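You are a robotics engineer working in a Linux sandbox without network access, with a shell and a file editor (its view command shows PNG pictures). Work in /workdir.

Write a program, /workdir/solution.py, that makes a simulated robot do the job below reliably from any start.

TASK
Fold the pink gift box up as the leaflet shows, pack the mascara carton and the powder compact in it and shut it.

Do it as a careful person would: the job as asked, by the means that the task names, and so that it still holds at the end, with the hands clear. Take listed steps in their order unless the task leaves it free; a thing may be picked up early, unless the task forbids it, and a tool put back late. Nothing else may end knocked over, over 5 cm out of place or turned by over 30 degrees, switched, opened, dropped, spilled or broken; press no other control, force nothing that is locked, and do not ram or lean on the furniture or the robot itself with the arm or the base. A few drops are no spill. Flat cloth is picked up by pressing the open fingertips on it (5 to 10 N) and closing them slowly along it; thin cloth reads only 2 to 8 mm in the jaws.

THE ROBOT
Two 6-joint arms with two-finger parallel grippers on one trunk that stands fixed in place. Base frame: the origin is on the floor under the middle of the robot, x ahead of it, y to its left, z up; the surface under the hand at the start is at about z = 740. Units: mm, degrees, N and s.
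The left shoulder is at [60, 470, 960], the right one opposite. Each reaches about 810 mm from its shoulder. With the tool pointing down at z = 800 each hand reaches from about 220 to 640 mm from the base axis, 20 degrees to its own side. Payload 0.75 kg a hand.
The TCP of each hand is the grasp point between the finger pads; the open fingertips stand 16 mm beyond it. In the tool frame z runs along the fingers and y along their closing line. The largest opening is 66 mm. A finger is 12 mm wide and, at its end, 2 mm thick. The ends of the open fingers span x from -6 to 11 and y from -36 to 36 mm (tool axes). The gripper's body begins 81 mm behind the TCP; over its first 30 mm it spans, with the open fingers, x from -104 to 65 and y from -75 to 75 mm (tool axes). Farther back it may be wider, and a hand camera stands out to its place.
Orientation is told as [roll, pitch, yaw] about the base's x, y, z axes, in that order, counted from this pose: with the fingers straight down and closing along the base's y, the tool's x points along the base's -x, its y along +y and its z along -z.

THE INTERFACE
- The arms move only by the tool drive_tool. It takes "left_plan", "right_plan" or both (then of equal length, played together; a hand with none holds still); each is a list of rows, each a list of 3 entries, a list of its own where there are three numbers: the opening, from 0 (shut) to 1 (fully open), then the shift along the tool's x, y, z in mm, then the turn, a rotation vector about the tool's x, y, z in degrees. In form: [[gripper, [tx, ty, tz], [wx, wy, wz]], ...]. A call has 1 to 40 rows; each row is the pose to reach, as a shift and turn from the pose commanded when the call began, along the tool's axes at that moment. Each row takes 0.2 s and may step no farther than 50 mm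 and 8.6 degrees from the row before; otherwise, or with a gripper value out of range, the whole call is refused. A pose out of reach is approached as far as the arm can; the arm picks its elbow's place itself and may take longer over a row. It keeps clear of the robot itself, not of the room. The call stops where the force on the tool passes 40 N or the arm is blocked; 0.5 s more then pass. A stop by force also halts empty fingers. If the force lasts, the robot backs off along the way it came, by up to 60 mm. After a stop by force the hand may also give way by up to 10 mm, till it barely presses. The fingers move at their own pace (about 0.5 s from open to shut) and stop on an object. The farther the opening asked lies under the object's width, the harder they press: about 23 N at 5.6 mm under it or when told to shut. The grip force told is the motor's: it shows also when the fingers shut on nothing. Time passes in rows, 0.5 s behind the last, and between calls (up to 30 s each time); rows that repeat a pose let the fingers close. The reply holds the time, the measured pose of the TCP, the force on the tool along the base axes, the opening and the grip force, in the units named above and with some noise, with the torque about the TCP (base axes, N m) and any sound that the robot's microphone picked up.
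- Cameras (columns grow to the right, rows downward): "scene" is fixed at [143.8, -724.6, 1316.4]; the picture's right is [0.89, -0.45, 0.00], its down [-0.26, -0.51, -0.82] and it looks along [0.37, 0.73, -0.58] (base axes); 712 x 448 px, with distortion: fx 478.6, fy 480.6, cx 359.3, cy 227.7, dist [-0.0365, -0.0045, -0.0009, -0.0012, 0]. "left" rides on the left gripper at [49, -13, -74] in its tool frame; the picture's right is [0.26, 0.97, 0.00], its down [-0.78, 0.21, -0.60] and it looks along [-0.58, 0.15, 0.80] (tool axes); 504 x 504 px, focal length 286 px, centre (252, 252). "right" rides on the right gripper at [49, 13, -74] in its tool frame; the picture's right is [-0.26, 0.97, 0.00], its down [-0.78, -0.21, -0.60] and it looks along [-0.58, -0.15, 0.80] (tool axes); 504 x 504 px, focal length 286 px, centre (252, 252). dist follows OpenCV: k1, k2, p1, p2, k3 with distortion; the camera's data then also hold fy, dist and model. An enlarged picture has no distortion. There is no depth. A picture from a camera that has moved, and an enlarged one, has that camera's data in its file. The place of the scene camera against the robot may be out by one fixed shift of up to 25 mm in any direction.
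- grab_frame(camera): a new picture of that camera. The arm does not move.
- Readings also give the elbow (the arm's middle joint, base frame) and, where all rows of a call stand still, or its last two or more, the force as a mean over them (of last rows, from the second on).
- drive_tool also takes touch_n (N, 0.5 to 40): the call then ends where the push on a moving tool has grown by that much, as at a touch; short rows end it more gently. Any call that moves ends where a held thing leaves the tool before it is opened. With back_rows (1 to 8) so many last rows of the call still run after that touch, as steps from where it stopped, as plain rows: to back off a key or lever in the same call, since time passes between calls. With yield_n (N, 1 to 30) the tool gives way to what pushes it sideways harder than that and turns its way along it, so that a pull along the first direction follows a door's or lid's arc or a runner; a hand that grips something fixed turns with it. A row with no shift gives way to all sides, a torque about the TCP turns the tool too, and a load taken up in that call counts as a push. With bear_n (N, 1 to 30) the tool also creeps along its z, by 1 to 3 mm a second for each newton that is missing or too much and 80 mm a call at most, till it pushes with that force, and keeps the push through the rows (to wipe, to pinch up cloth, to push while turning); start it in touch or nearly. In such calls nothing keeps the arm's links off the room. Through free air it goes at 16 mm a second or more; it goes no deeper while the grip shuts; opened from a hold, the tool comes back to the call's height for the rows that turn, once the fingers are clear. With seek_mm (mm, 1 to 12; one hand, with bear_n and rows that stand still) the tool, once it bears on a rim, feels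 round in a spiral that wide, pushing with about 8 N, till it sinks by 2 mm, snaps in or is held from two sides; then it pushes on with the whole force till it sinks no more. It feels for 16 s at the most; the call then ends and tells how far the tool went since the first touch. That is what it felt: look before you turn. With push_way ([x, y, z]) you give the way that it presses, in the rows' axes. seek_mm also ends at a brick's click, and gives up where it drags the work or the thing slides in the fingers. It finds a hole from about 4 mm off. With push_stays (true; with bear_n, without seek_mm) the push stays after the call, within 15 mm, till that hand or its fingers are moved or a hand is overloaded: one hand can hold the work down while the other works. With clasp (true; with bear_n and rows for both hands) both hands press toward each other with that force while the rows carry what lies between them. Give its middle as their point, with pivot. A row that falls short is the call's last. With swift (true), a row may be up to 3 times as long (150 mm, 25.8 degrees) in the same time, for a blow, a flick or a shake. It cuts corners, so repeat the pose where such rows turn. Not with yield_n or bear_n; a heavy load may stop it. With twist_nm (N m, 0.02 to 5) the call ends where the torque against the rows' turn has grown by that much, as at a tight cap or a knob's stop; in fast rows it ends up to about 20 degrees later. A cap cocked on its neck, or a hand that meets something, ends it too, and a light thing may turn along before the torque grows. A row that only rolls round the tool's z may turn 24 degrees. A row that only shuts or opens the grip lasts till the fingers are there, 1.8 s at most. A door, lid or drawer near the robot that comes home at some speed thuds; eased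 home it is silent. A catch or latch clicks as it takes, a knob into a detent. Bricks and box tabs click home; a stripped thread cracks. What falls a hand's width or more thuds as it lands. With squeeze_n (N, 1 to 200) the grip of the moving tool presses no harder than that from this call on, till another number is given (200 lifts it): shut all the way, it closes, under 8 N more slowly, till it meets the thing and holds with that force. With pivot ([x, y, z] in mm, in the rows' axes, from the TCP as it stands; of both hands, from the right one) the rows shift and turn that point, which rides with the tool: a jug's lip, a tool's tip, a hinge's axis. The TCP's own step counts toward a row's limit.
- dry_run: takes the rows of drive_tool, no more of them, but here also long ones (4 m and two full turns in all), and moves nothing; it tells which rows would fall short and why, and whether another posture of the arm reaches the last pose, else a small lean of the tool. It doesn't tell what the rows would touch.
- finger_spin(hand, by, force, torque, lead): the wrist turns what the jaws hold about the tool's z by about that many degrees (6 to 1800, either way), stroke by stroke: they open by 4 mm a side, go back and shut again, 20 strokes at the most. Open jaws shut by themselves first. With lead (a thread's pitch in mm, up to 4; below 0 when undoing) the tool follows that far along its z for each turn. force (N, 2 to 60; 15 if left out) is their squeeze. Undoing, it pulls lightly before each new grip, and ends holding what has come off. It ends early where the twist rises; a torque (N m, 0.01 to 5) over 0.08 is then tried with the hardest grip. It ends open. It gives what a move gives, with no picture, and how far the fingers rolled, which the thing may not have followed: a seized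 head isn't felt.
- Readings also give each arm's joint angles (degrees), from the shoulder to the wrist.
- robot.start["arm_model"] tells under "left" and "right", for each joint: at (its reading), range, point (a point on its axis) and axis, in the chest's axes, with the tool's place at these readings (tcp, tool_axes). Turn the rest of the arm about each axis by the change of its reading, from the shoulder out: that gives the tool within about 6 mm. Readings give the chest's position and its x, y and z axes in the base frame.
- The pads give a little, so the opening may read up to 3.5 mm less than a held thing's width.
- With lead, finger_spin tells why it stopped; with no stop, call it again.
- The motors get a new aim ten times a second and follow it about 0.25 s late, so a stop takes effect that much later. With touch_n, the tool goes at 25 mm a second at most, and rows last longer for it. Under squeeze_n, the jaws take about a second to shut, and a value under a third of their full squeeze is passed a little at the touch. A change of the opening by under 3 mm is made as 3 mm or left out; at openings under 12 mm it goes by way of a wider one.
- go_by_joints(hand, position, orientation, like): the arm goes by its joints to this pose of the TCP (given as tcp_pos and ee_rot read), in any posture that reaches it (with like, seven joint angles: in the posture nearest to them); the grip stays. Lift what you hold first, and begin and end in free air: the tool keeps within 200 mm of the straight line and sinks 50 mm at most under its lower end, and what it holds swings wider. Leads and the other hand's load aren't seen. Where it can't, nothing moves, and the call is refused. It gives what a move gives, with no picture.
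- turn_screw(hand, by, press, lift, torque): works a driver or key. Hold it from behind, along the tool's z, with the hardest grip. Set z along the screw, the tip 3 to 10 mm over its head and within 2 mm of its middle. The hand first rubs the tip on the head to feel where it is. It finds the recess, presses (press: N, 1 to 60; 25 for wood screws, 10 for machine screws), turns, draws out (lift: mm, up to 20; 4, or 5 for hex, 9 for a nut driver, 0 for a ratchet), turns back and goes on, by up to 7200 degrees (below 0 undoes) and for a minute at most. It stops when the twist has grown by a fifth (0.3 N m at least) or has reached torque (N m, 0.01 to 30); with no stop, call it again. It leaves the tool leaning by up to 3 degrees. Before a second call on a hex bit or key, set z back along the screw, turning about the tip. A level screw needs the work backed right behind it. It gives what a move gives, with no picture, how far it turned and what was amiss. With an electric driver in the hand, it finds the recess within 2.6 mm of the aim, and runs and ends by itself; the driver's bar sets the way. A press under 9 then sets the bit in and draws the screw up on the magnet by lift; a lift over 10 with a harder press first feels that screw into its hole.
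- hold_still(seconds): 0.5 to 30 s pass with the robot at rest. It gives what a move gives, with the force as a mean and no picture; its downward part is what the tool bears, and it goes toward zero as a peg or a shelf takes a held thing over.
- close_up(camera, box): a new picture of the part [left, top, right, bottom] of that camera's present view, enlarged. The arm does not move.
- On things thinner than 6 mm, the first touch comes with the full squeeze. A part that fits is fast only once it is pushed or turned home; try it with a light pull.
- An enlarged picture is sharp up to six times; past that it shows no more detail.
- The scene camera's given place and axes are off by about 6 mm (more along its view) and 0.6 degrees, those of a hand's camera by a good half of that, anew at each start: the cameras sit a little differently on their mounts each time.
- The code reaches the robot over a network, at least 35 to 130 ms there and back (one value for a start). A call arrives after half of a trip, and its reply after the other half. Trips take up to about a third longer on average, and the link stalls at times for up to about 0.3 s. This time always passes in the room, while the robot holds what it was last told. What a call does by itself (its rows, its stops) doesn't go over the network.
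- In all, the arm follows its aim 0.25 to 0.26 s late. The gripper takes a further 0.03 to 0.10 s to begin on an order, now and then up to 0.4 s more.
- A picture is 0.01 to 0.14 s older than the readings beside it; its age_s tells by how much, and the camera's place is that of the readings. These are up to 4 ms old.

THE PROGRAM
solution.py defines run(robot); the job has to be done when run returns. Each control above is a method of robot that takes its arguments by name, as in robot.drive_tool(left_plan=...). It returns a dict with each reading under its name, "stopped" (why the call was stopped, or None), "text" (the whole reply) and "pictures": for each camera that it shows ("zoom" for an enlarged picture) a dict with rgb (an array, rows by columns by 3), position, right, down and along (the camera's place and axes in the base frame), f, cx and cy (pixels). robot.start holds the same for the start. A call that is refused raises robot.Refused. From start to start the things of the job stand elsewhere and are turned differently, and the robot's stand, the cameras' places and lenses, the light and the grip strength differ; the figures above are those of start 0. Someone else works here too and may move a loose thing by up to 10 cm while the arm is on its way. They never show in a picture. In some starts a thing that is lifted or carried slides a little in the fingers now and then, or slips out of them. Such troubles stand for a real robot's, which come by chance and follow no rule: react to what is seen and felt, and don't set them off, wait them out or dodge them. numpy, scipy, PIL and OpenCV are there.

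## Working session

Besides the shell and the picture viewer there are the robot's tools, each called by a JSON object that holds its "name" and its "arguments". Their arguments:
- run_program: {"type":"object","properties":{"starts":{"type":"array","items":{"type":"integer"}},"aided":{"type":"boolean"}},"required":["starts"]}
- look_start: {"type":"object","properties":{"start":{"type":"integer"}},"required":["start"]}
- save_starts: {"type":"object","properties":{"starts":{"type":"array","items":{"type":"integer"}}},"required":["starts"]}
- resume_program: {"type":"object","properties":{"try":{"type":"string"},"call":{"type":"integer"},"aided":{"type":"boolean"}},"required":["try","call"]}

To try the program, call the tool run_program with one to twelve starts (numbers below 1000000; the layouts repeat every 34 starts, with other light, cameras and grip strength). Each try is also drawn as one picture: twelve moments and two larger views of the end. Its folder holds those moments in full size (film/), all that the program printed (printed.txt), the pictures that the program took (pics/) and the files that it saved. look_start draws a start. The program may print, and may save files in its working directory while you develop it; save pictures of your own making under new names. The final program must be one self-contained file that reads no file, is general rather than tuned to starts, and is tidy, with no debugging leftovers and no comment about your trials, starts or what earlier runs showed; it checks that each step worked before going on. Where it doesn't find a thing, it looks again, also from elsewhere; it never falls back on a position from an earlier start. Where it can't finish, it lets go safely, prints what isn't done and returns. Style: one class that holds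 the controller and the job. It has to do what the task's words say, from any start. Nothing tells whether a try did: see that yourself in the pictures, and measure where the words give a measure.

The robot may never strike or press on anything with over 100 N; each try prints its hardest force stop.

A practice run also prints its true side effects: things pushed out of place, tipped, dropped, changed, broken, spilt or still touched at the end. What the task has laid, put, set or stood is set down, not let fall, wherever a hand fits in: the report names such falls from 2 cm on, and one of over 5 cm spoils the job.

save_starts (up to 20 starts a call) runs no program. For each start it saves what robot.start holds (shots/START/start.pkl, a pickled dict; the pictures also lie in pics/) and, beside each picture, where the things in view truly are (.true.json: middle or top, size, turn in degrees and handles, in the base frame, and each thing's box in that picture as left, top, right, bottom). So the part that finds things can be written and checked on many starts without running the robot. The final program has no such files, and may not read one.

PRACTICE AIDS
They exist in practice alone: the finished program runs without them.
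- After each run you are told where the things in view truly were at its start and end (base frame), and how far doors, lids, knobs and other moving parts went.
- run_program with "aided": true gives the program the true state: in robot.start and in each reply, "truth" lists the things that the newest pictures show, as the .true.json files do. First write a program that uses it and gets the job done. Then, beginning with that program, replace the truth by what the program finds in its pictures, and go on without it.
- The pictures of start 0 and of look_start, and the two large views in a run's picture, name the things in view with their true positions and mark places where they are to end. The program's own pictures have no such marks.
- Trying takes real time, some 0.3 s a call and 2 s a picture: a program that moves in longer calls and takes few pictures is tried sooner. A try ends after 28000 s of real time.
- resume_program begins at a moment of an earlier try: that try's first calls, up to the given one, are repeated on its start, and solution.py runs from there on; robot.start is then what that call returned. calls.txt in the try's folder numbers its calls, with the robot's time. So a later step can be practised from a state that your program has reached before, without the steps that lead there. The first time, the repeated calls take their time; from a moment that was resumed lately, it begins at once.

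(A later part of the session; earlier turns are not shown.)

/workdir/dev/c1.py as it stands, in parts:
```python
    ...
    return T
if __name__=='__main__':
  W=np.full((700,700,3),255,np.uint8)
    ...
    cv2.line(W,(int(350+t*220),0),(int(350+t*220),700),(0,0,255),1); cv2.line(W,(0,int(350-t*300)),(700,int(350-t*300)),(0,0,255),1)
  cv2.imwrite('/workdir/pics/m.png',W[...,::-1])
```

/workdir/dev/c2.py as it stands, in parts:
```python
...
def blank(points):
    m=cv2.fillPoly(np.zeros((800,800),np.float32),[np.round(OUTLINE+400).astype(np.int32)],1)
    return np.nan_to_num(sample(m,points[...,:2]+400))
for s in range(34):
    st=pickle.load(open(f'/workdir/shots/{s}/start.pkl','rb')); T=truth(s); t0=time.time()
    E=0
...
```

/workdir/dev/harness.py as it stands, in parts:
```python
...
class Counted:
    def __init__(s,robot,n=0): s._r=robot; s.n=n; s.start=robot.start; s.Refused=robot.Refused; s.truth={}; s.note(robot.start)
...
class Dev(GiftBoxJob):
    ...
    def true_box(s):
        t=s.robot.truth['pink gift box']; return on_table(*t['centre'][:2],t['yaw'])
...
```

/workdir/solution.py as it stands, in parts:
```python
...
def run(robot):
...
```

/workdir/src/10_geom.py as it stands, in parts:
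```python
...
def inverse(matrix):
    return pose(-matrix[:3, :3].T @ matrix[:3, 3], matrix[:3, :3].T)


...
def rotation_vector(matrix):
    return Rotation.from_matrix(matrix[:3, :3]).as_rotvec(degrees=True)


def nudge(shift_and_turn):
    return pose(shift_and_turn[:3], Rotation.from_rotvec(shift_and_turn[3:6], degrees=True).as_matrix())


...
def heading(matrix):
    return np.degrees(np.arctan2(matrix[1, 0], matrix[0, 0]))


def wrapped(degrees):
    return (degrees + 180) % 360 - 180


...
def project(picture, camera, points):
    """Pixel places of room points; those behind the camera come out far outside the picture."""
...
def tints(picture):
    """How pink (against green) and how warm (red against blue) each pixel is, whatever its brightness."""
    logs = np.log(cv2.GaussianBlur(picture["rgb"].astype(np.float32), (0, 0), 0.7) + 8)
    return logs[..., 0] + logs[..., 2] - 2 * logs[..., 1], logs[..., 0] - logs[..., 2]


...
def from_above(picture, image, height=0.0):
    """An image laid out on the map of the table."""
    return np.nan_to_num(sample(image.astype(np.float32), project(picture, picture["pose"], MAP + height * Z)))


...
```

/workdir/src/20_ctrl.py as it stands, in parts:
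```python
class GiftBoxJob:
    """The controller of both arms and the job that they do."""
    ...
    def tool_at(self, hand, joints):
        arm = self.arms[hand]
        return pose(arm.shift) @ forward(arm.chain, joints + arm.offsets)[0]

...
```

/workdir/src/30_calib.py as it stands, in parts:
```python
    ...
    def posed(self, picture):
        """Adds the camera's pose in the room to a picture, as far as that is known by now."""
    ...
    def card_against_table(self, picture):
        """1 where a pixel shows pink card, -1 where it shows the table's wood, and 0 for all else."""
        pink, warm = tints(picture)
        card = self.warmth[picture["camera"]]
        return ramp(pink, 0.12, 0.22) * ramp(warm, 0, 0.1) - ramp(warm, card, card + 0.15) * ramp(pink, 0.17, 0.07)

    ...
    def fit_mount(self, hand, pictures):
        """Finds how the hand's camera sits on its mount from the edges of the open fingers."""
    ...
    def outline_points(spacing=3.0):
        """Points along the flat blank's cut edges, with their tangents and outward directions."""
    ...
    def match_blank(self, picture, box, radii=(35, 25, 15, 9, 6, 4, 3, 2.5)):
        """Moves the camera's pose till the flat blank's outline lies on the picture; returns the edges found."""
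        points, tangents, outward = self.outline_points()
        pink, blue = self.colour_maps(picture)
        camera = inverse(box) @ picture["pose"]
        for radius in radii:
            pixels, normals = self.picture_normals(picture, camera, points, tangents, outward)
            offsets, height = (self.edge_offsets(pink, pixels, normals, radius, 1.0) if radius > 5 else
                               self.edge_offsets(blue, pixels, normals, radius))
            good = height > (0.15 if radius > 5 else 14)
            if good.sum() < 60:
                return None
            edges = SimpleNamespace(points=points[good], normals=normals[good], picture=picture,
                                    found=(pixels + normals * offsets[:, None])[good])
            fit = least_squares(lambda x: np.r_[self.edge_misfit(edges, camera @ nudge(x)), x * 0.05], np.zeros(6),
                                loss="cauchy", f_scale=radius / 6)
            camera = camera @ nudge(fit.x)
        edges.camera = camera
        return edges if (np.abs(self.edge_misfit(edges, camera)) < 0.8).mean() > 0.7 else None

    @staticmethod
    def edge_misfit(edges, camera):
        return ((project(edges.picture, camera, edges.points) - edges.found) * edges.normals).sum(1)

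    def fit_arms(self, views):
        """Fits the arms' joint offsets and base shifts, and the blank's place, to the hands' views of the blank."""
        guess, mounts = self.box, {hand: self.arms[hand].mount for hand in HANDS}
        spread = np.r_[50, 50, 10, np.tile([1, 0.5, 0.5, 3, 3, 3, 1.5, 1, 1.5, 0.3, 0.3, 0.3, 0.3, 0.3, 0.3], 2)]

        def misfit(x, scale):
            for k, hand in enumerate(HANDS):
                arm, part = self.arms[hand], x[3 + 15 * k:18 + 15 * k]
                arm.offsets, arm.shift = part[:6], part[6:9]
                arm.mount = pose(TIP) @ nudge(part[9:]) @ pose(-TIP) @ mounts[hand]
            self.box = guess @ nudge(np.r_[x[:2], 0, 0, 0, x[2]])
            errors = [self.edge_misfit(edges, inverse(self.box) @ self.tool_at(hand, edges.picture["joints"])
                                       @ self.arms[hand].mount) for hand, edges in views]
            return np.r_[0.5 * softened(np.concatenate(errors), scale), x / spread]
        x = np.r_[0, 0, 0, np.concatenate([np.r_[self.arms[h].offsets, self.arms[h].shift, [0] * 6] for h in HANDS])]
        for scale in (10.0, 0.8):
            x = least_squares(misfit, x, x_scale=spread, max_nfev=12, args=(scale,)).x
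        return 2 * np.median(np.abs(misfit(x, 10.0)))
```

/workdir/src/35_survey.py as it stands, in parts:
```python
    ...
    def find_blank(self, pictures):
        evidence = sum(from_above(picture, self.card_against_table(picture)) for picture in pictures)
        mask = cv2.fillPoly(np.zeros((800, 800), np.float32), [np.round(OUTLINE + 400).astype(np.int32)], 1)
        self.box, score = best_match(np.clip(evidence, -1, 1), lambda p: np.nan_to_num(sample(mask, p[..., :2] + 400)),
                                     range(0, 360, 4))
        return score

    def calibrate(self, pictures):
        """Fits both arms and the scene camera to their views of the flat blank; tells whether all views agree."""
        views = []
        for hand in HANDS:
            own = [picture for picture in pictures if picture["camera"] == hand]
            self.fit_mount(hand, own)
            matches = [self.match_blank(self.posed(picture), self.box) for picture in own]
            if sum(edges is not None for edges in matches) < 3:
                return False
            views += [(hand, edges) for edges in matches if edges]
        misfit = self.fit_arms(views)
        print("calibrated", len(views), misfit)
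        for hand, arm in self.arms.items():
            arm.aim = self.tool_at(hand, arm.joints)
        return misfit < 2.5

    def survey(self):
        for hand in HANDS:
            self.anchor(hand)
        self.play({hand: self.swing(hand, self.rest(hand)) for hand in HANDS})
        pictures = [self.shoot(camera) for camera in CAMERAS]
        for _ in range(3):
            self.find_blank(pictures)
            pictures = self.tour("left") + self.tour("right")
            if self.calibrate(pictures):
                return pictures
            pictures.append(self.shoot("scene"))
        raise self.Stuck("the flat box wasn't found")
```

{"name": "run_program", "arguments": {"starts": [22,26,15,12], "aided": true}}

```text
start 22: the program ran to its end; ended at 45 s after 31 calls; force stops 0; side effects: none; picture: runs/038_start22/film.png
truly, at the start (base frame, mm): pink gift box middle [246.0, 44.0, 741.0], turned -173.0 degrees; mascara carton middle [479.0, 247.0, 749.0], turned 98.0 degrees; pink gift box inside top [246.0, 43.0, 743.0], turned -173.0 degrees; powder compact middle [334.0, 294.0, 749.0], turned -16.0 degrees; pink gift box back wall middle [257.0, -49.0, 741.0], turned to -0.0 degrees (shut 90.0, open 0.0); pink gift box left side middle [354.0, 57.0, 741.0], turned to -0.0 degrees (shut 90.0, open 0.0); pink gift box left back ear middle [365.0, -35.0, 741.0], turned to 0.0 degrees (shut 90.0, open 0.0); pink gift box front wall middle [235.0, 138.0, 741.0], turned to -0.0 degrees (shut 90.0, open 0.0); pink gift box left front ear middle [343.0, 149.0, 741.0], turned to -0.0 degrees (shut 90.0, open 0.0); pink gift box lid middle [267.0, -138.0, 741.0], turned to -0.0 degrees (shut 90.0, open 0.0); pink gift box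 right back ear middle [149.0, -60.0, 741.0], turned to 0.0 degrees (shut 90.0, open 0.0); pink gift box wall top middle [231.0, 169.0, 741.0], turned to -0.0 degrees (shut 90.0, open 0.0); pink gift box left lid wing middle [364.0, -129.0, 741.0], turned to 0.0 degrees (shut 90.0, open 0.0); yellow square bead middle [356.0, 460.0, 752.0], turned -90.0 degrees; pink square bead middle [406.0, 460.0, 752.0], turned -90.0 degrees; charm ring middle [406.0, 510.0, 762.0], turned -90.0 degrees
truly, at the end (base frame, mm): pink gift box middle [246.0, 44.0, 741.0], turned -173.0 degrees; mascara carton middle [479.0, 247.0, 749.0], turned 98.0 degrees; pink gift box inside top [246.0, 43.0, 743.0], turned -173.0 degrees; powder compact middle [334.0, 294.0, 749.0], turned -16.0 degrees; purple bottle cap middle [346.0, -415.0, 758.0], turned -90.0 degrees; teal bottle cap middle [281.0, -415.0, 758.0], turned -90.0 degrees; pink bottle cap middle [411.0, -415.0, 758.0], turned -90.0 degrees; yellow square bead middle [356.0, 460.0, 752.0], turned -90.0 degrees; pink perfume bottle middle [346.0, -485.0, 771.0], turned -90.0 degrees; gold flat bead middle [306.0, 460.0, 750.0], turned -90.0 degrees; pink gift box lid flap middle [277.0, -221.0, 741.0], turned to 0.0 degrees (shut 90.0, open 0.0); purple perfume bottle middle [281.0, -485.0, 771.0], turned -90.0 degrees; pink square bead middle [406.0, 460.0, 752.0], turned -90.0 degrees; teal perfume bottle middle [411.0, -485.0, 771.0], turned -90.0 degrees; white round bead middle [356.0, 510.0, 753.0], turned -90.0 degrees; teal round bead middle [306.0, 510.0, 753.0], turned -90.0 degrees
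truly, parts that move: pink gift box back wall turns from 90 (shut) to 0 (open) degrees: -0 at the start, -0 to -0 on the way, -0 at the end; pink gift box left side turns from 90 (shut) to 0 (open) degrees: -0 at the start, -0 to -0 on the way, -0 at the end; pink gift box left back ear turns from 90 (shut) to 0 (open) degrees: 0 at the start, 0 to 0 on the way, 0 at the end; pink gift box front wall turns from 90 (shut) to 0 (open) degrees: -0 at the start, -0 to -0 on the way, -0 at the end; pink gift box left front ear turns from 90 (shut) to 0 (open) degrees: -0 at the start, -0 to -0 on the way, -0 at the end; pink gift box lid turns from 90 (shut) to 0 (open) degrees: -0 at the start, -0 to -0 on the way, -0 at the end; pink gift box right back ear turns from 90 (shut) to 0 (open) degrees: 0 at the start, 0 to 0 on the way, 0 at the end; pink gift box wall top turns from 90 (shut) to 0 (open) degrees: -0 at the start, -0 to -0 on the way, -0 at the end
calibrated 11 0.6419644291261539
box [224.4  38.4] -176.74510993717354 true [246.  44.] -173.0
== mark cal call 31 t 42.8 real 33

start 26: the program ran to its end; ended at 45 s after 31 calls; force stops 0; side effects: none; picture: runs/038_start26/film.png
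truly, at the start (base frame, mm): pink gift box middle [402.0, -263.0, 741.0], turned 160.0 degrees; mascara carton middle [445.0, 82.0, 749.0], turned 180.0 degrees; pink gift box inside top [401.0, -264.0, 743.0], turned 160.0 degrees; powder compact middle [297.0, 9.0, 749.0], turned 60.0 degrees; pink gift box left back ear middle [473.0, -386.0, 741.0], turned to 0.0 degrees (shut 90.0, open 0.0); pink gift box left side middle [505.0, -299.0, 741.0], turned to -0.0 degrees (shut 90.0, open 0.0); pink gift box back wall middle [370.0, -351.0, 741.0], turned to -0.0 degrees (shut 90.0, open 0.0); pink gift box left lid wing middle [431.0, -471.0, 741.0], turned to 0.0 degrees (shut 90.0, open 0.0); pink gift box lid middle [340.0, -435.0, 741.0], turned to -0.0 degrees (shut 90.0, open 0.0); pink gift box left front ear middle [536.0, -212.0, 741.0], turned to -0.0 degrees (shut 90.0, open 0.0); gift box leaflet middle [706.0, -289.0, 873.0], turned -74.0 degrees; pink gift box front wall middle [434.0, -174.0, 741.0], turned to -0.0 degrees (shut 90.0, open 0.0); pink gift box right back ear middle [268.0, -313.0, 741.0], turned to 0.0 degrees (shut 90.0, open 0.0); pink gift box right side middle [299.0, -226.0, 741.0], turned to -0.0 degrees (shut 90.0, open 0.0); pink gift box wall top middle [444.0, -145.0, 741.0], turned to -0.0 degrees (shut 90.0, open 0.0); pink gift box right lid wing middle [247.0, -405.0, 741.0], turned to 0.0 degrees (shut 90.0, open 0.0)
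truly, at the end (base frame, mm): pink gift box middle [402.0, -263.0, 741.0], turned 160.0 degrees; mascara carton middle [445.0, 82.0, 749.0], turned 180.0 degrees; pink gift box inside top [401.0, -264.0, 743.0], turned 160.0 degrees; powder compact middle [297.0, 9.0, 749.0], turned 60.0 degrees; teal round bead middle [356.0, 310.0, 753.0], turned -90.0 degrees; charm pin middle [426.0, 410.0, 813.0], turned -90.0 degrees; white round bead middle [406.0, 310.0, 753.0], turned -90.0 degrees; pink gift box back wall middle [370.0, -351.0, 741.0], turned to -0.0 degrees (shut 90.0, open 0.0); gold flat bead middle [356.0, 260.0, 750.0], turned -90.0 degrees; pink gift box right back ear middle [268.0, -313.0, 741.0], turned to 0.0 degrees (shut 90.0, open 0.0); yellow square bead middle [406.0, 260.0, 752.0], turned -90.0 degrees; charm ring middle [456.0, 310.0, 762.0], turned -90.0 degrees; pink gift box lid middle [340.0, -435.0, 741.0], turned to -0.0 degrees (shut 90.0, open 0.0); pink gift box right side middle [299.0, -226.0, 741.0], turned to -0.0 degrees (shut 90.0, open 0.0); pink gift box right lid wing middle [247.0, -405.0, 741.0], turned to 0.0 degrees (shut 90.0, open 0.0); pink square bead middle [456.0, 260.0, 752.0], turned -90.0 degrees
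truly, parts that move: pink gift box left back ear turns from 90 (shut) to 0 (open) degrees: 0 at the start, 0 to 0 on the way, 0 at the end; pink gift box left side turns from 90 (shut) to 0 (open) degrees: -0 at the start, -0 to -0 on the way, -0 at the end; pink gift box back wall turns from 90 (shut) to 0 (open) degrees: -0 at the start, -0 to -0 on the way, -0 at the end; pink gift box left lid wing turns from 90 (shut) to 0 (open) degrees: 0 at the start, 0 to 0 on the way, 0 at the end; pink gift box lid turns from 90 (shut) to 0 (open) degrees: -0 at the start, -0 to -0 on the way, -0 at the end; pink gift box left front ear turns from 90 (shut) to 0 (open) degrees: -0 at the start, -0 to -0 on the way, -0 at the end; pink gift box front wall turns from 90 (shut) to 0 (open) degrees: -0 at the start, -0 to -0 on the way, -0 at the end; pink gift box right back ear turns from 90 (shut) to 0 (open) degrees: 0 at the start, 0 to 0 on the way, 0 at the end
calibrated 11 0.17109149118160785
box [ 402.4 -260.2] 160.72845644025918 true [ 402. -263.] 160.0
== mark cal call 31 t 43.6 real 32

start 15: the program ran to its end; ended at 46 s after 31 calls; force stops 0; side effects: none; picture: runs/038_start15/film.png
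truly, at the start (base frame, mm): pink gift box middle [502.0, -239.0, 741.0], turned 146.0 degrees; mascara carton middle [347.0, 141.0, 749.0], turned -86.0 degrees; pink gift box inside top [501.0, -240.0, 743.0], turned 146.0 degrees; powder compact middle [404.0, 56.0, 749.0], turned -100.0 degrees; pink gift box right back ear middle [360.0, -253.0, 741.0], turned to 0.0 degrees (shut 90.0, open 0.0); pink gift box right side middle [412.0, -177.0, 741.0], turned to -0.0 degrees (shut 90.0, open 0.0); pink gift box right lid wing middle [316.0, -337.0, 741.0], turned to 0.0 degrees (shut 90.0, open 0.0); pink gift box back wall middle [449.0, -316.0, 741.0], turned to -0.0 degrees (shut 90.0, open 0.0); gold flat bead middle [456.0, 310.0, 750.0], turned -90.0 degrees; pink gift box right front ear middle [465.0, -101.0, 741.0], turned to -0.0 degrees (shut 90.0, open 0.0); pink gift box lid middle [398.0, -390.0, 741.0], turned to -0.0 degrees (shut 90.0, open 0.0); yellow square bead middle [506.0, 310.0, 752.0], turned -90.0 degrees; pink gift box front wall middle [555.0, -161.0, 741.0], turned to -0.0 degrees (shut 90.0, open 0.0); teal round bead middle [456.0, 360.0, 753.0], turned -90.0 degrees; pink gift box wall top middle [573.0, -136.0, 741.0], turned to -0.0 degrees (shut 90.0, open 0.0); pink square bead middle [556.0, 310.0, 752.0], turned -90.0 degrees
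truly, at the end (base frame, mm): pink gift box middle [502.0, -239.0, 741.0], turned 146.0 degrees; mascara carton middle [347.0, 141.0, 749.0], turned -86.0 degrees; pink gift box inside top [501.0, -240.0, 743.0], turned 146.0 degrees; powder compact middle [404.0, 56.0, 749.0], turned -100.0 degrees; pink gift box right lid wing middle [316.0, -337.0, 741.0], turned to 0.0 degrees (shut 90.0, open 0.0); pink gift box right back ear middle [360.0, -253.0, 741.0], turned to 0.0 degrees (shut 90.0, open 0.0); pink gift box lid middle [398.0, -390.0, 741.0], turned to -0.0 degrees (shut 90.0, open 0.0); teal round bead middle [456.0, 360.0, 753.0], turned -90.0 degrees; gold flat bead middle [456.0, 310.0, 750.0], turned -90.0 degrees; pink gift box back wall middle [449.0, -316.0, 741.0], turned to -0.0 degrees (shut 90.0, open 0.0); pink gift box lid flap middle [351.0, -459.0, 741.0], turned to 0.0 degrees (shut 90.0, open 0.0); yellow square bead middle [506.0, 310.0, 752.0], turned -90.0 degrees; white round bead middle [506.0, 360.0, 753.0], turned -90.0 degrees; pink gift box right side middle [412.0, -177.0, 741.0], turned to -0.0 degrees (shut 90.0, open 0.0); pink gift box left lid wing middle [477.0, -447.0, 741.0], turned to 0.0 degrees (shut 90.0, open 0.0); charm pin middle [526.0, 460.0, 813.0], turned -90.0 degrees
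truly, parts that move: pink gift box right back ear turns from 90 (shut) to 0 (open) degrees: 0 at the start, 0 to 0 on the way, 0 at the end; pink gift box right side turns from 90 (shut) to 0 (open) degrees: -0 at the start, -0 to -0 on the way, -0 at the end; pink gift box right lid wing turns from 90 (shut) to 0 (open) degrees: 0 at the start, 0 to 0 on the way, 0 at the end; pink gift box back wall turns from 90 (shut) to 0 (open) degrees: -0 at the start, -0 to -0 on the way, -0 at the end; pink gift box right front ear turns from 90 (shut) to 0 (open) degrees: -0 at the start, -0 to -0 on the way, -0 at the end; pink gift box lid turns from 90 (shut) to 0 (open) degrees: -0 at the start, -0 to -0 on the way, -0 at the end; pink gift box front wall turns from 90 (shut) to 0 (open) degrees: -0 at the start, -0 to -0 on the way, -0 at the end; pink gift box wall top turns from 90 (shut) to 0 (open) degrees: -0 at the start, -0 to -0 on the way, -0 at the end
calibrated 11 0.18574185984201474
box [ 503.1 -239.2] 145.62313771141905 true [ 502. -239.] 146.0
== mark cal call 31 t 44.0 real 33

start 12: the program ran to its end; ended at 44 s after 31 calls; force stops 0; side effects: none; picture: runs/038_start12/film.png
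truly, at the start (base frame, mm): pink gift box middle [432.0, -116.0, 741.0], turned -14.0 degrees; mascara carton middle [589.0, 249.0, 749.0], turned -123.0 degrees; pink gift box inside top [432.0, -115.0, 743.0], turned -14.0 degrees; powder compact middle [307.0, 116.0, 749.0], turned 120.0 degrees; pink gift box front wall middle [409.0, -208.0, 741.0], turned to -0.0 degrees (shut 90.0, open 0.0); pink gift box wall top middle [401.0, -238.0, 741.0], turned to -0.0 degrees (shut 90.0, open 0.0); pink gift box left side middle [326.0, -90.0, 741.0], turned to -0.0 degrees (shut 90.0, open 0.0); pink gift box left front ear middle [303.0, -180.0, 741.0], turned to -0.0 degrees (shut 90.0, open 0.0); pink gift box inner wall middle [394.0, -267.0, 741.0], turned to -0.0 degrees (shut 90.0, open 0.0); pink gift box back wall middle [454.0, -25.0, 741.0], turned to -0.0 degrees (shut 90.0, open 0.0); pink gift box right side middle [538.0, -143.0, 741.0], turned to -0.0 degrees (shut 90.0, open 0.0); pink gift box right front ear middle [515.0, -233.0, 741.0], turned to -0.0 degrees (shut 90.0, open 0.0); pink gift box left back ear middle [348.0, 0.0, 741.0], turned to 0.0 degrees (shut 90.0, open 0.0); pink gift box right back ear middle [560.0, -53.0, 741.0], turned to 0.0 degrees (shut 90.0, open 0.0); pink gift box lid middle [476.0, 61.0, 741.0], turned to -0.0 degrees (shut 90.0, open 0.0); pink gift box left lid wing middle [382.0, 88.0, 741.0], turned to 0.0 degrees (shut 90.0, open 0.0)
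truly, at the end (base frame, mm): pink gift box middle [432.0, -116.0, 741.0], turned -14.0 degrees; mascara carton middle [589.0, 249.0, 749.0], turned -123.0 degrees; pink gift box inside top [432.0, -115.0, 743.0], turned -14.0 degrees; powder compact middle [307.0, 116.0, 749.0], turned 120.0 degrees; pink gift box inner wall middle [394.0, -267.0, 741.0], turned to -0.0 degrees (shut 90.0, open 0.0); gold flat bead middle [406.0, 410.0, 750.0], turned -90.0 degrees; teal bottle cap middle [381.0, -465.0, 758.0], turned -90.0 degrees; pink gift box wall top middle [401.0, -238.0, 741.0], turned to -0.0 degrees (shut 90.0, open 0.0); yellow square bead middle [456.0, 410.0, 752.0], turned -90.0 degrees; teal round bead middle [406.0, 460.0, 753.0], turned -90.0 degrees; purple bottle cap middle [446.0, -465.0, 758.0], turned -90.0 degrees; pink gift box front wall middle [409.0, -208.0, 741.0], turned to -0.0 degrees (shut 90.0, open 0.0); pink gift box left front ear middle [303.0, -180.0, 741.0], turned to -0.0 degrees (shut 90.0, open 0.0); white round bead middle [456.0, 460.0, 753.0], turned -90.0 degrees; pink square bead middle [506.0, 410.0, 752.0], turned -90.0 degrees; purple perfume bottle middle [381.0, -535.0, 771.0], turned -90.0 degrees
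truly, parts that move: pink gift box front wall turns from 90 (shut) to 0 (open) degrees: -0 at the start, -0 to -0 on the way, -0 at the end; pink gift box wall top turns from 90 (shut) to 0 (open) degrees: -0 at the start, -0 to -0 on the way, -0 at the end; pink gift box left side turns from 90 (shut) to 0 (open) degrees: -0 at the start, -0 to -0 on the way, -0 at the end; pink gift box left front ear turns from 90 (shut) to 0 (open) degrees: -0 at the start, -0 to -0 on the way, -0 at the end; pink gift box inner wall turns from 90 (shut) to 0 (open) degrees: -0 at the start, -0 to -0 on the way, -0 at the end; pink gift box back wall turns from 90 (shut) to 0 (open) degrees: -0 at the start, -0 to -0 on the way, -0 at the end; pink gift box right side turns from 90 (shut) to 0 (open) degrees: -0 at the start, -0 to -0 on the way, -0 at the end; pink gift box right front ear turns from 90 (shut) to 0 (open) degrees: -0 at the start, -0 to -0 on the way, -0 at the end
calibrated 11 0.2997301555698226
box [ 429.6 -115.2] -13.489669709178676 true [ 432. -116.] -13.999999999999998
== mark cal call 31 t 42.6 real 31
```

```bash
cd /workdir; cat > dev/c3.py <<'E'
from harness import *
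def load(run):
    shots,T=pickle.load(open(f'/workdir/runs/{run}/shots.pkl','rb'))
    s=int(run.split('start')[1]); st=pickle.load(open(f'/workdir/shots/{s}/start.pkl','rb'))
    class R: start=st; n=0; truth=T
    j=Dev.__new__(Dev); GiftBoxJob.__init__(j,R()); return j,shots
if __name__=='__main__':
    j,shots=load(sys.argv[1]); j.find_blank([j.posed(p) for p in shots[:3]]); print(j.box[:2,3],heading(j.box)); ims=[]
    for h in HANDS:
        own=[p for p in shots[3:15] if p['camera']==h]; print(j.fit_mount(h,own))
        for p in own:
            j.posed(p); e=j.match_blank(p,j.box); im=p['rgb'].copy(); pts=j.outline_points()[0]
            for u,v in project(p,inverse(j.box)@p['pose'],pts): 
                if abs(u)+abs(v)<3000: cv2.circle(im,(int(u),int(v)),1,(0,0,255),-1)
            if e:
                for u,v in project(p,e.camera,pts):
                    if abs(u)+abs(v)<3000: cv2.circle(im,(int(u),int(v)),1,(0,255,0),-1)
                d=inverse(e.camera)@inverse(j.box)@p['pose']; print(h,len(e.points),(np.abs(j.edge_misfit(e,e.camera))<.8).mean().round(2),d[:3,3],rotation_vector(d))
            ims.append(cv2.resize(im,(330,330),interpolation=cv2.INTER_AREA))
    cv2.imwrite('/workdir/pics/m.png',np.vstack([np.hstack(ims[:6]),np.hstack(ims[6:])])[...,::-1])
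E
cd dev; python3 c3.py 038_start22
```

```text
[260.  32.] -176.00000000000003
0.12291061605464582
left 316 1.0 [20.9 -9.  -7.2] [-1.2  0.1 -0.7]
left 211 1.0 [ -4.2 -23.3 -15.2] [-0.7  1.  -0.1]
left 222 0.99 [ 10.4 -10.1 -20.6] [-1.7  0.4  1.1]
left 281 1.0 [21.7 -2.5  3.1] [-0.7 -0.2 -1.2]
left 258 1.0 [17.3 17.1  5.9] [-0.5 -1.5 -1.4]
0.12602889192257666
right 274 1.0 [  9.3 -10.4  -6.1] [-0.3  3.  -5. ]
right 355 1.0 [ 301.3 -432.6 3594.6] [48.3 48.6 46.8]
right 242 0.99 [13.6 -7.8 -0.4] [ 2.   4.1 -4.2]
right 182 1.0 [  4.7 -20.9  -8.5] [-1.4  2.6 -4.9]
right 263 0.99 [-15.9 -18.6  -3.9] [-0.7  2.9 -5.4]
right 73 1.0 [ 7.2 -8.   1.8] [-1.9  3.6 -4.6]
```

View /workdir/pics/m.png

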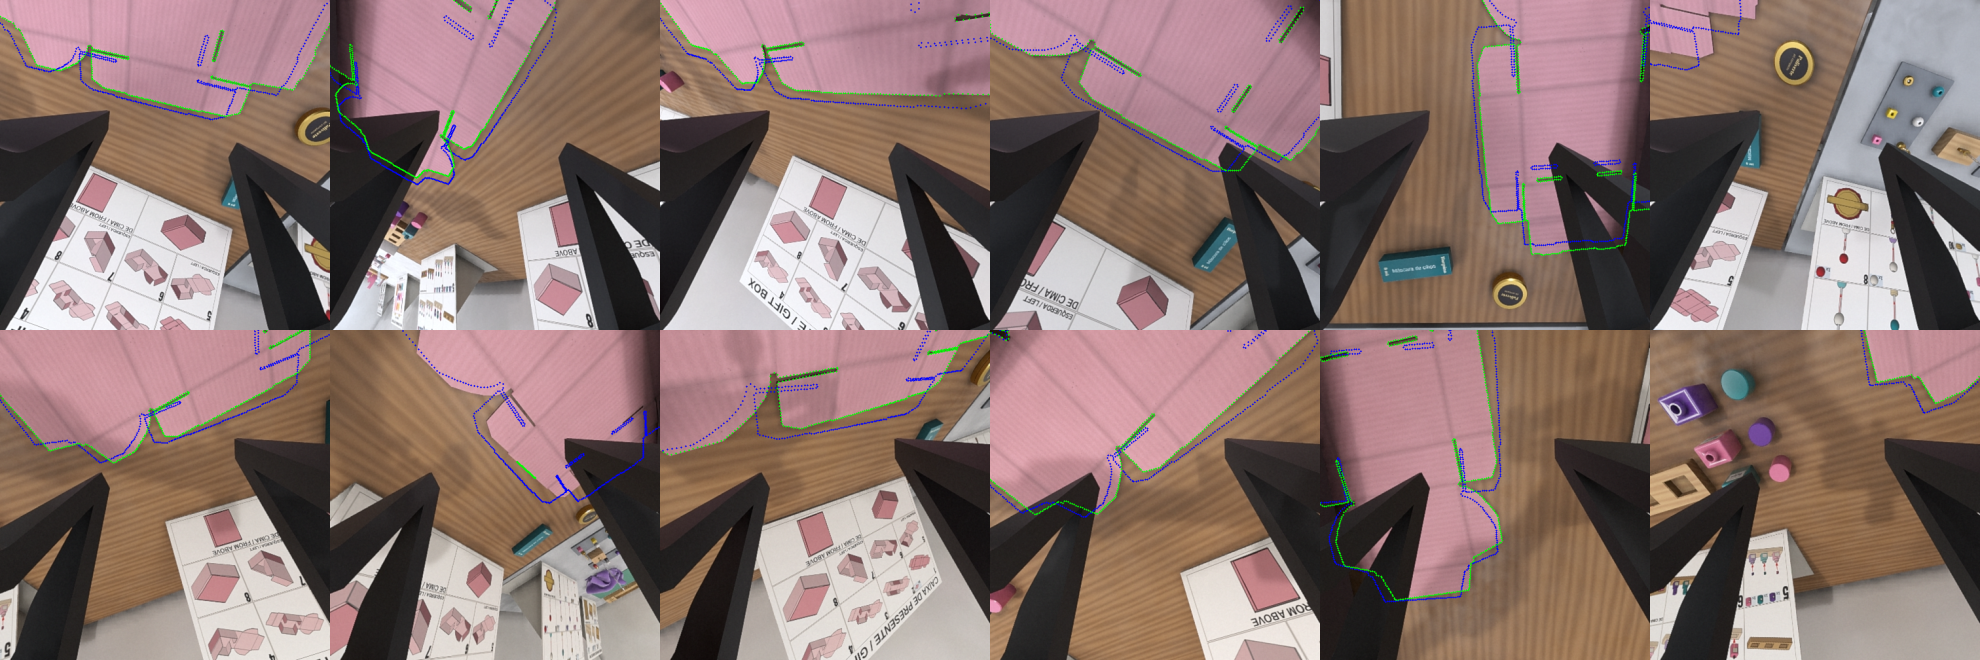

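```bash
cd /workdir; python3 - <<'E'
s=open('/workdir/src/30_calib.py').read()
s=s.replace('''        edges.camera = camera
        return edges if (np.abs(self.edge_misfit(edges, camera)) < 0.8).mean() > 0.7 else None
''','''        edges.camera, change = camera, inverse(box @ camera) @ picture["pose"]
        near = np.linalg.norm(change[:3, 3]) < 70 and np.linalg.norm(rotation_vector(change)) < 12
        return edges if near and (np.abs(self.edge_misfit(edges, camera)) < 0.8).mean() > 0.7 else None
''').replace("camera @ nudge(x)), x * 0.05]","camera @ nudge(x)), x * np.repeat((0.1, 0.4), 3)]")
s=s.replace('''        return 2 * np.median(np.abs(misfit(x, 10.0)))
''','''        misfit(x, 10.0)
        return max(np.median(np.abs(self.edge_misfit(edges, inverse(self.box) @ self.posed(edges.picture)["pose"])))
                   for _, edges in views)
''').replace('''hands' views of the blank."""''','''hands' views of the blank.

        Returns by how many pixels the worst view is still out."""''')
open('/workdir/src/30_calib.py','w').write(s)
s=open('/workdir/src/35_survey.py').read()
a=s.index('    def calibrate'); b=s.index('    def survey')
s=s[:a]+'''    def calibrate(self, pictures):
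        """Fits both arms to their views of the flat blank; tells whether all views agree."""
        for hand in HANDS:
            own = [picture for picture in pictures if picture["camera"] == hand]
            self.fit_mount(hand, own)
            pink, warm = np.concatenate([tints(picture) for picture in own], axis=1)
            self.warmth[hand] = float(np.median(warm[pink > 0.25])) if (pink > 0.25).any() else self.warmth[hand]
        for _ in range(2):
            matches = [(picture["camera"], self.match_blank(self.posed(picture), self.box)) for picture in pictures]
            views = [(hand, edges) for hand, edges in matches if edges]
            if min(sum(seen_by == hand for seen_by, _ in views) for hand in HANDS) < 3:
                return False
            misfit = self.fit_arms(views)
        print("calibrated", len(views), misfit)
        for hand, arm in self.arms.items():
            arm.aim = self.tool_at(hand, arm.joints)
        return misfit < 3

'''+s[b:]
open('/workdir/src/35_survey.py','w').write(s)
E
cat > dev/c4.py <<'E'
from c3 import *
ims=[]
for run in sys.argv[1:]:
    j,shots=load(run); j.find_blank([j.posed(p) for p in shots[:3]]); t0=time.time(); j.calibrate(shots[3:15]); b=j.true_box()
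    print(j.box[:2,3]-b[:2,3],round(wrapped(heading(j.box)-heading(b)),1),j.warmth,'%.1fs'%(time.time()-t0),[j.arms[h].offsets for h in HANDS])
    P=[j.posed(p) for p in shots[1:15]]
    pickle.dump((j.box,j.arms,j.warmth),open(f'/workdir/runs/{run}/cal2.pkl','wb'))
    E=np.array([from_above(p,j.card_against_table(p)) for p in P])
    im=np.stack([(E>.5).sum(0)*70,(E<-.5).sum(0)*70,0*E[0]],-1).clip(0,255).astype(np.uint8)
    ims.append(cv2.resize(im[::-1,::-1],None,fx=2.4,fy=2.4,interpolation=cv2.INTER_NEAREST))
cv2.imwrite('/workdir/pics/m.png',np.vstack([np.hstack(ims[:2]),np.hstack(ims[2:])])[...,::-1])
E
cd dev; python3 c4.py 038_start22 038_start26 038_start15 038_start12
```

```text
calibrated 12 0.8768382884579342
[ 1.1 -0.1] -0.3 {'scene': 0.35, 'left': 0.17578721046447754, 'right': 0.24518060684204102} 3.1s [array([-0.3, -0. , -0.4,  0.9,  0.5,  1.4]), array([-0.7,  0.3,  0.1,  1.3,  0. ,  2.1])]
calibrated 11 0.4213660135199675
[0.4 2.8] 0.8 {'scene': 0.35, 'left': 0.3182487487792969, 'right': 0.27500152587890625} 2.8s [array([-2.1, -0.3,  0. ,  4.8,  1.8, -0.9]), array([ 0.3, -0.1, -0.4,  0.9,  0.1,  1.8])]
calibrated 11 0.2412442987938193
[ 1.2 -0.4] -0.4 {'scene': 0.35, 'left': 0.34676456451416016, 'right': 0.2678384780883789} 2.9s [array([-0.8, -0.4,  0.3,  2.6, -0.4, -1.7]), array([ 0.1,  0.1, -0.2, -0.2, -0. ,  0.5])]
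calibrated 11 0.7988627873270719
[-2.4  1. ] 0.5 {'scene': 0.35, 'left': 0.2603263854980469, 'right': 0.2860689163208008} 3.0s [array([ 0.1, -0.1,  0.4, -1.2,  1.2, -0.5]), array([ 1.6,  0.5, -0.2, -4. , -0.1,  0.7])]
```

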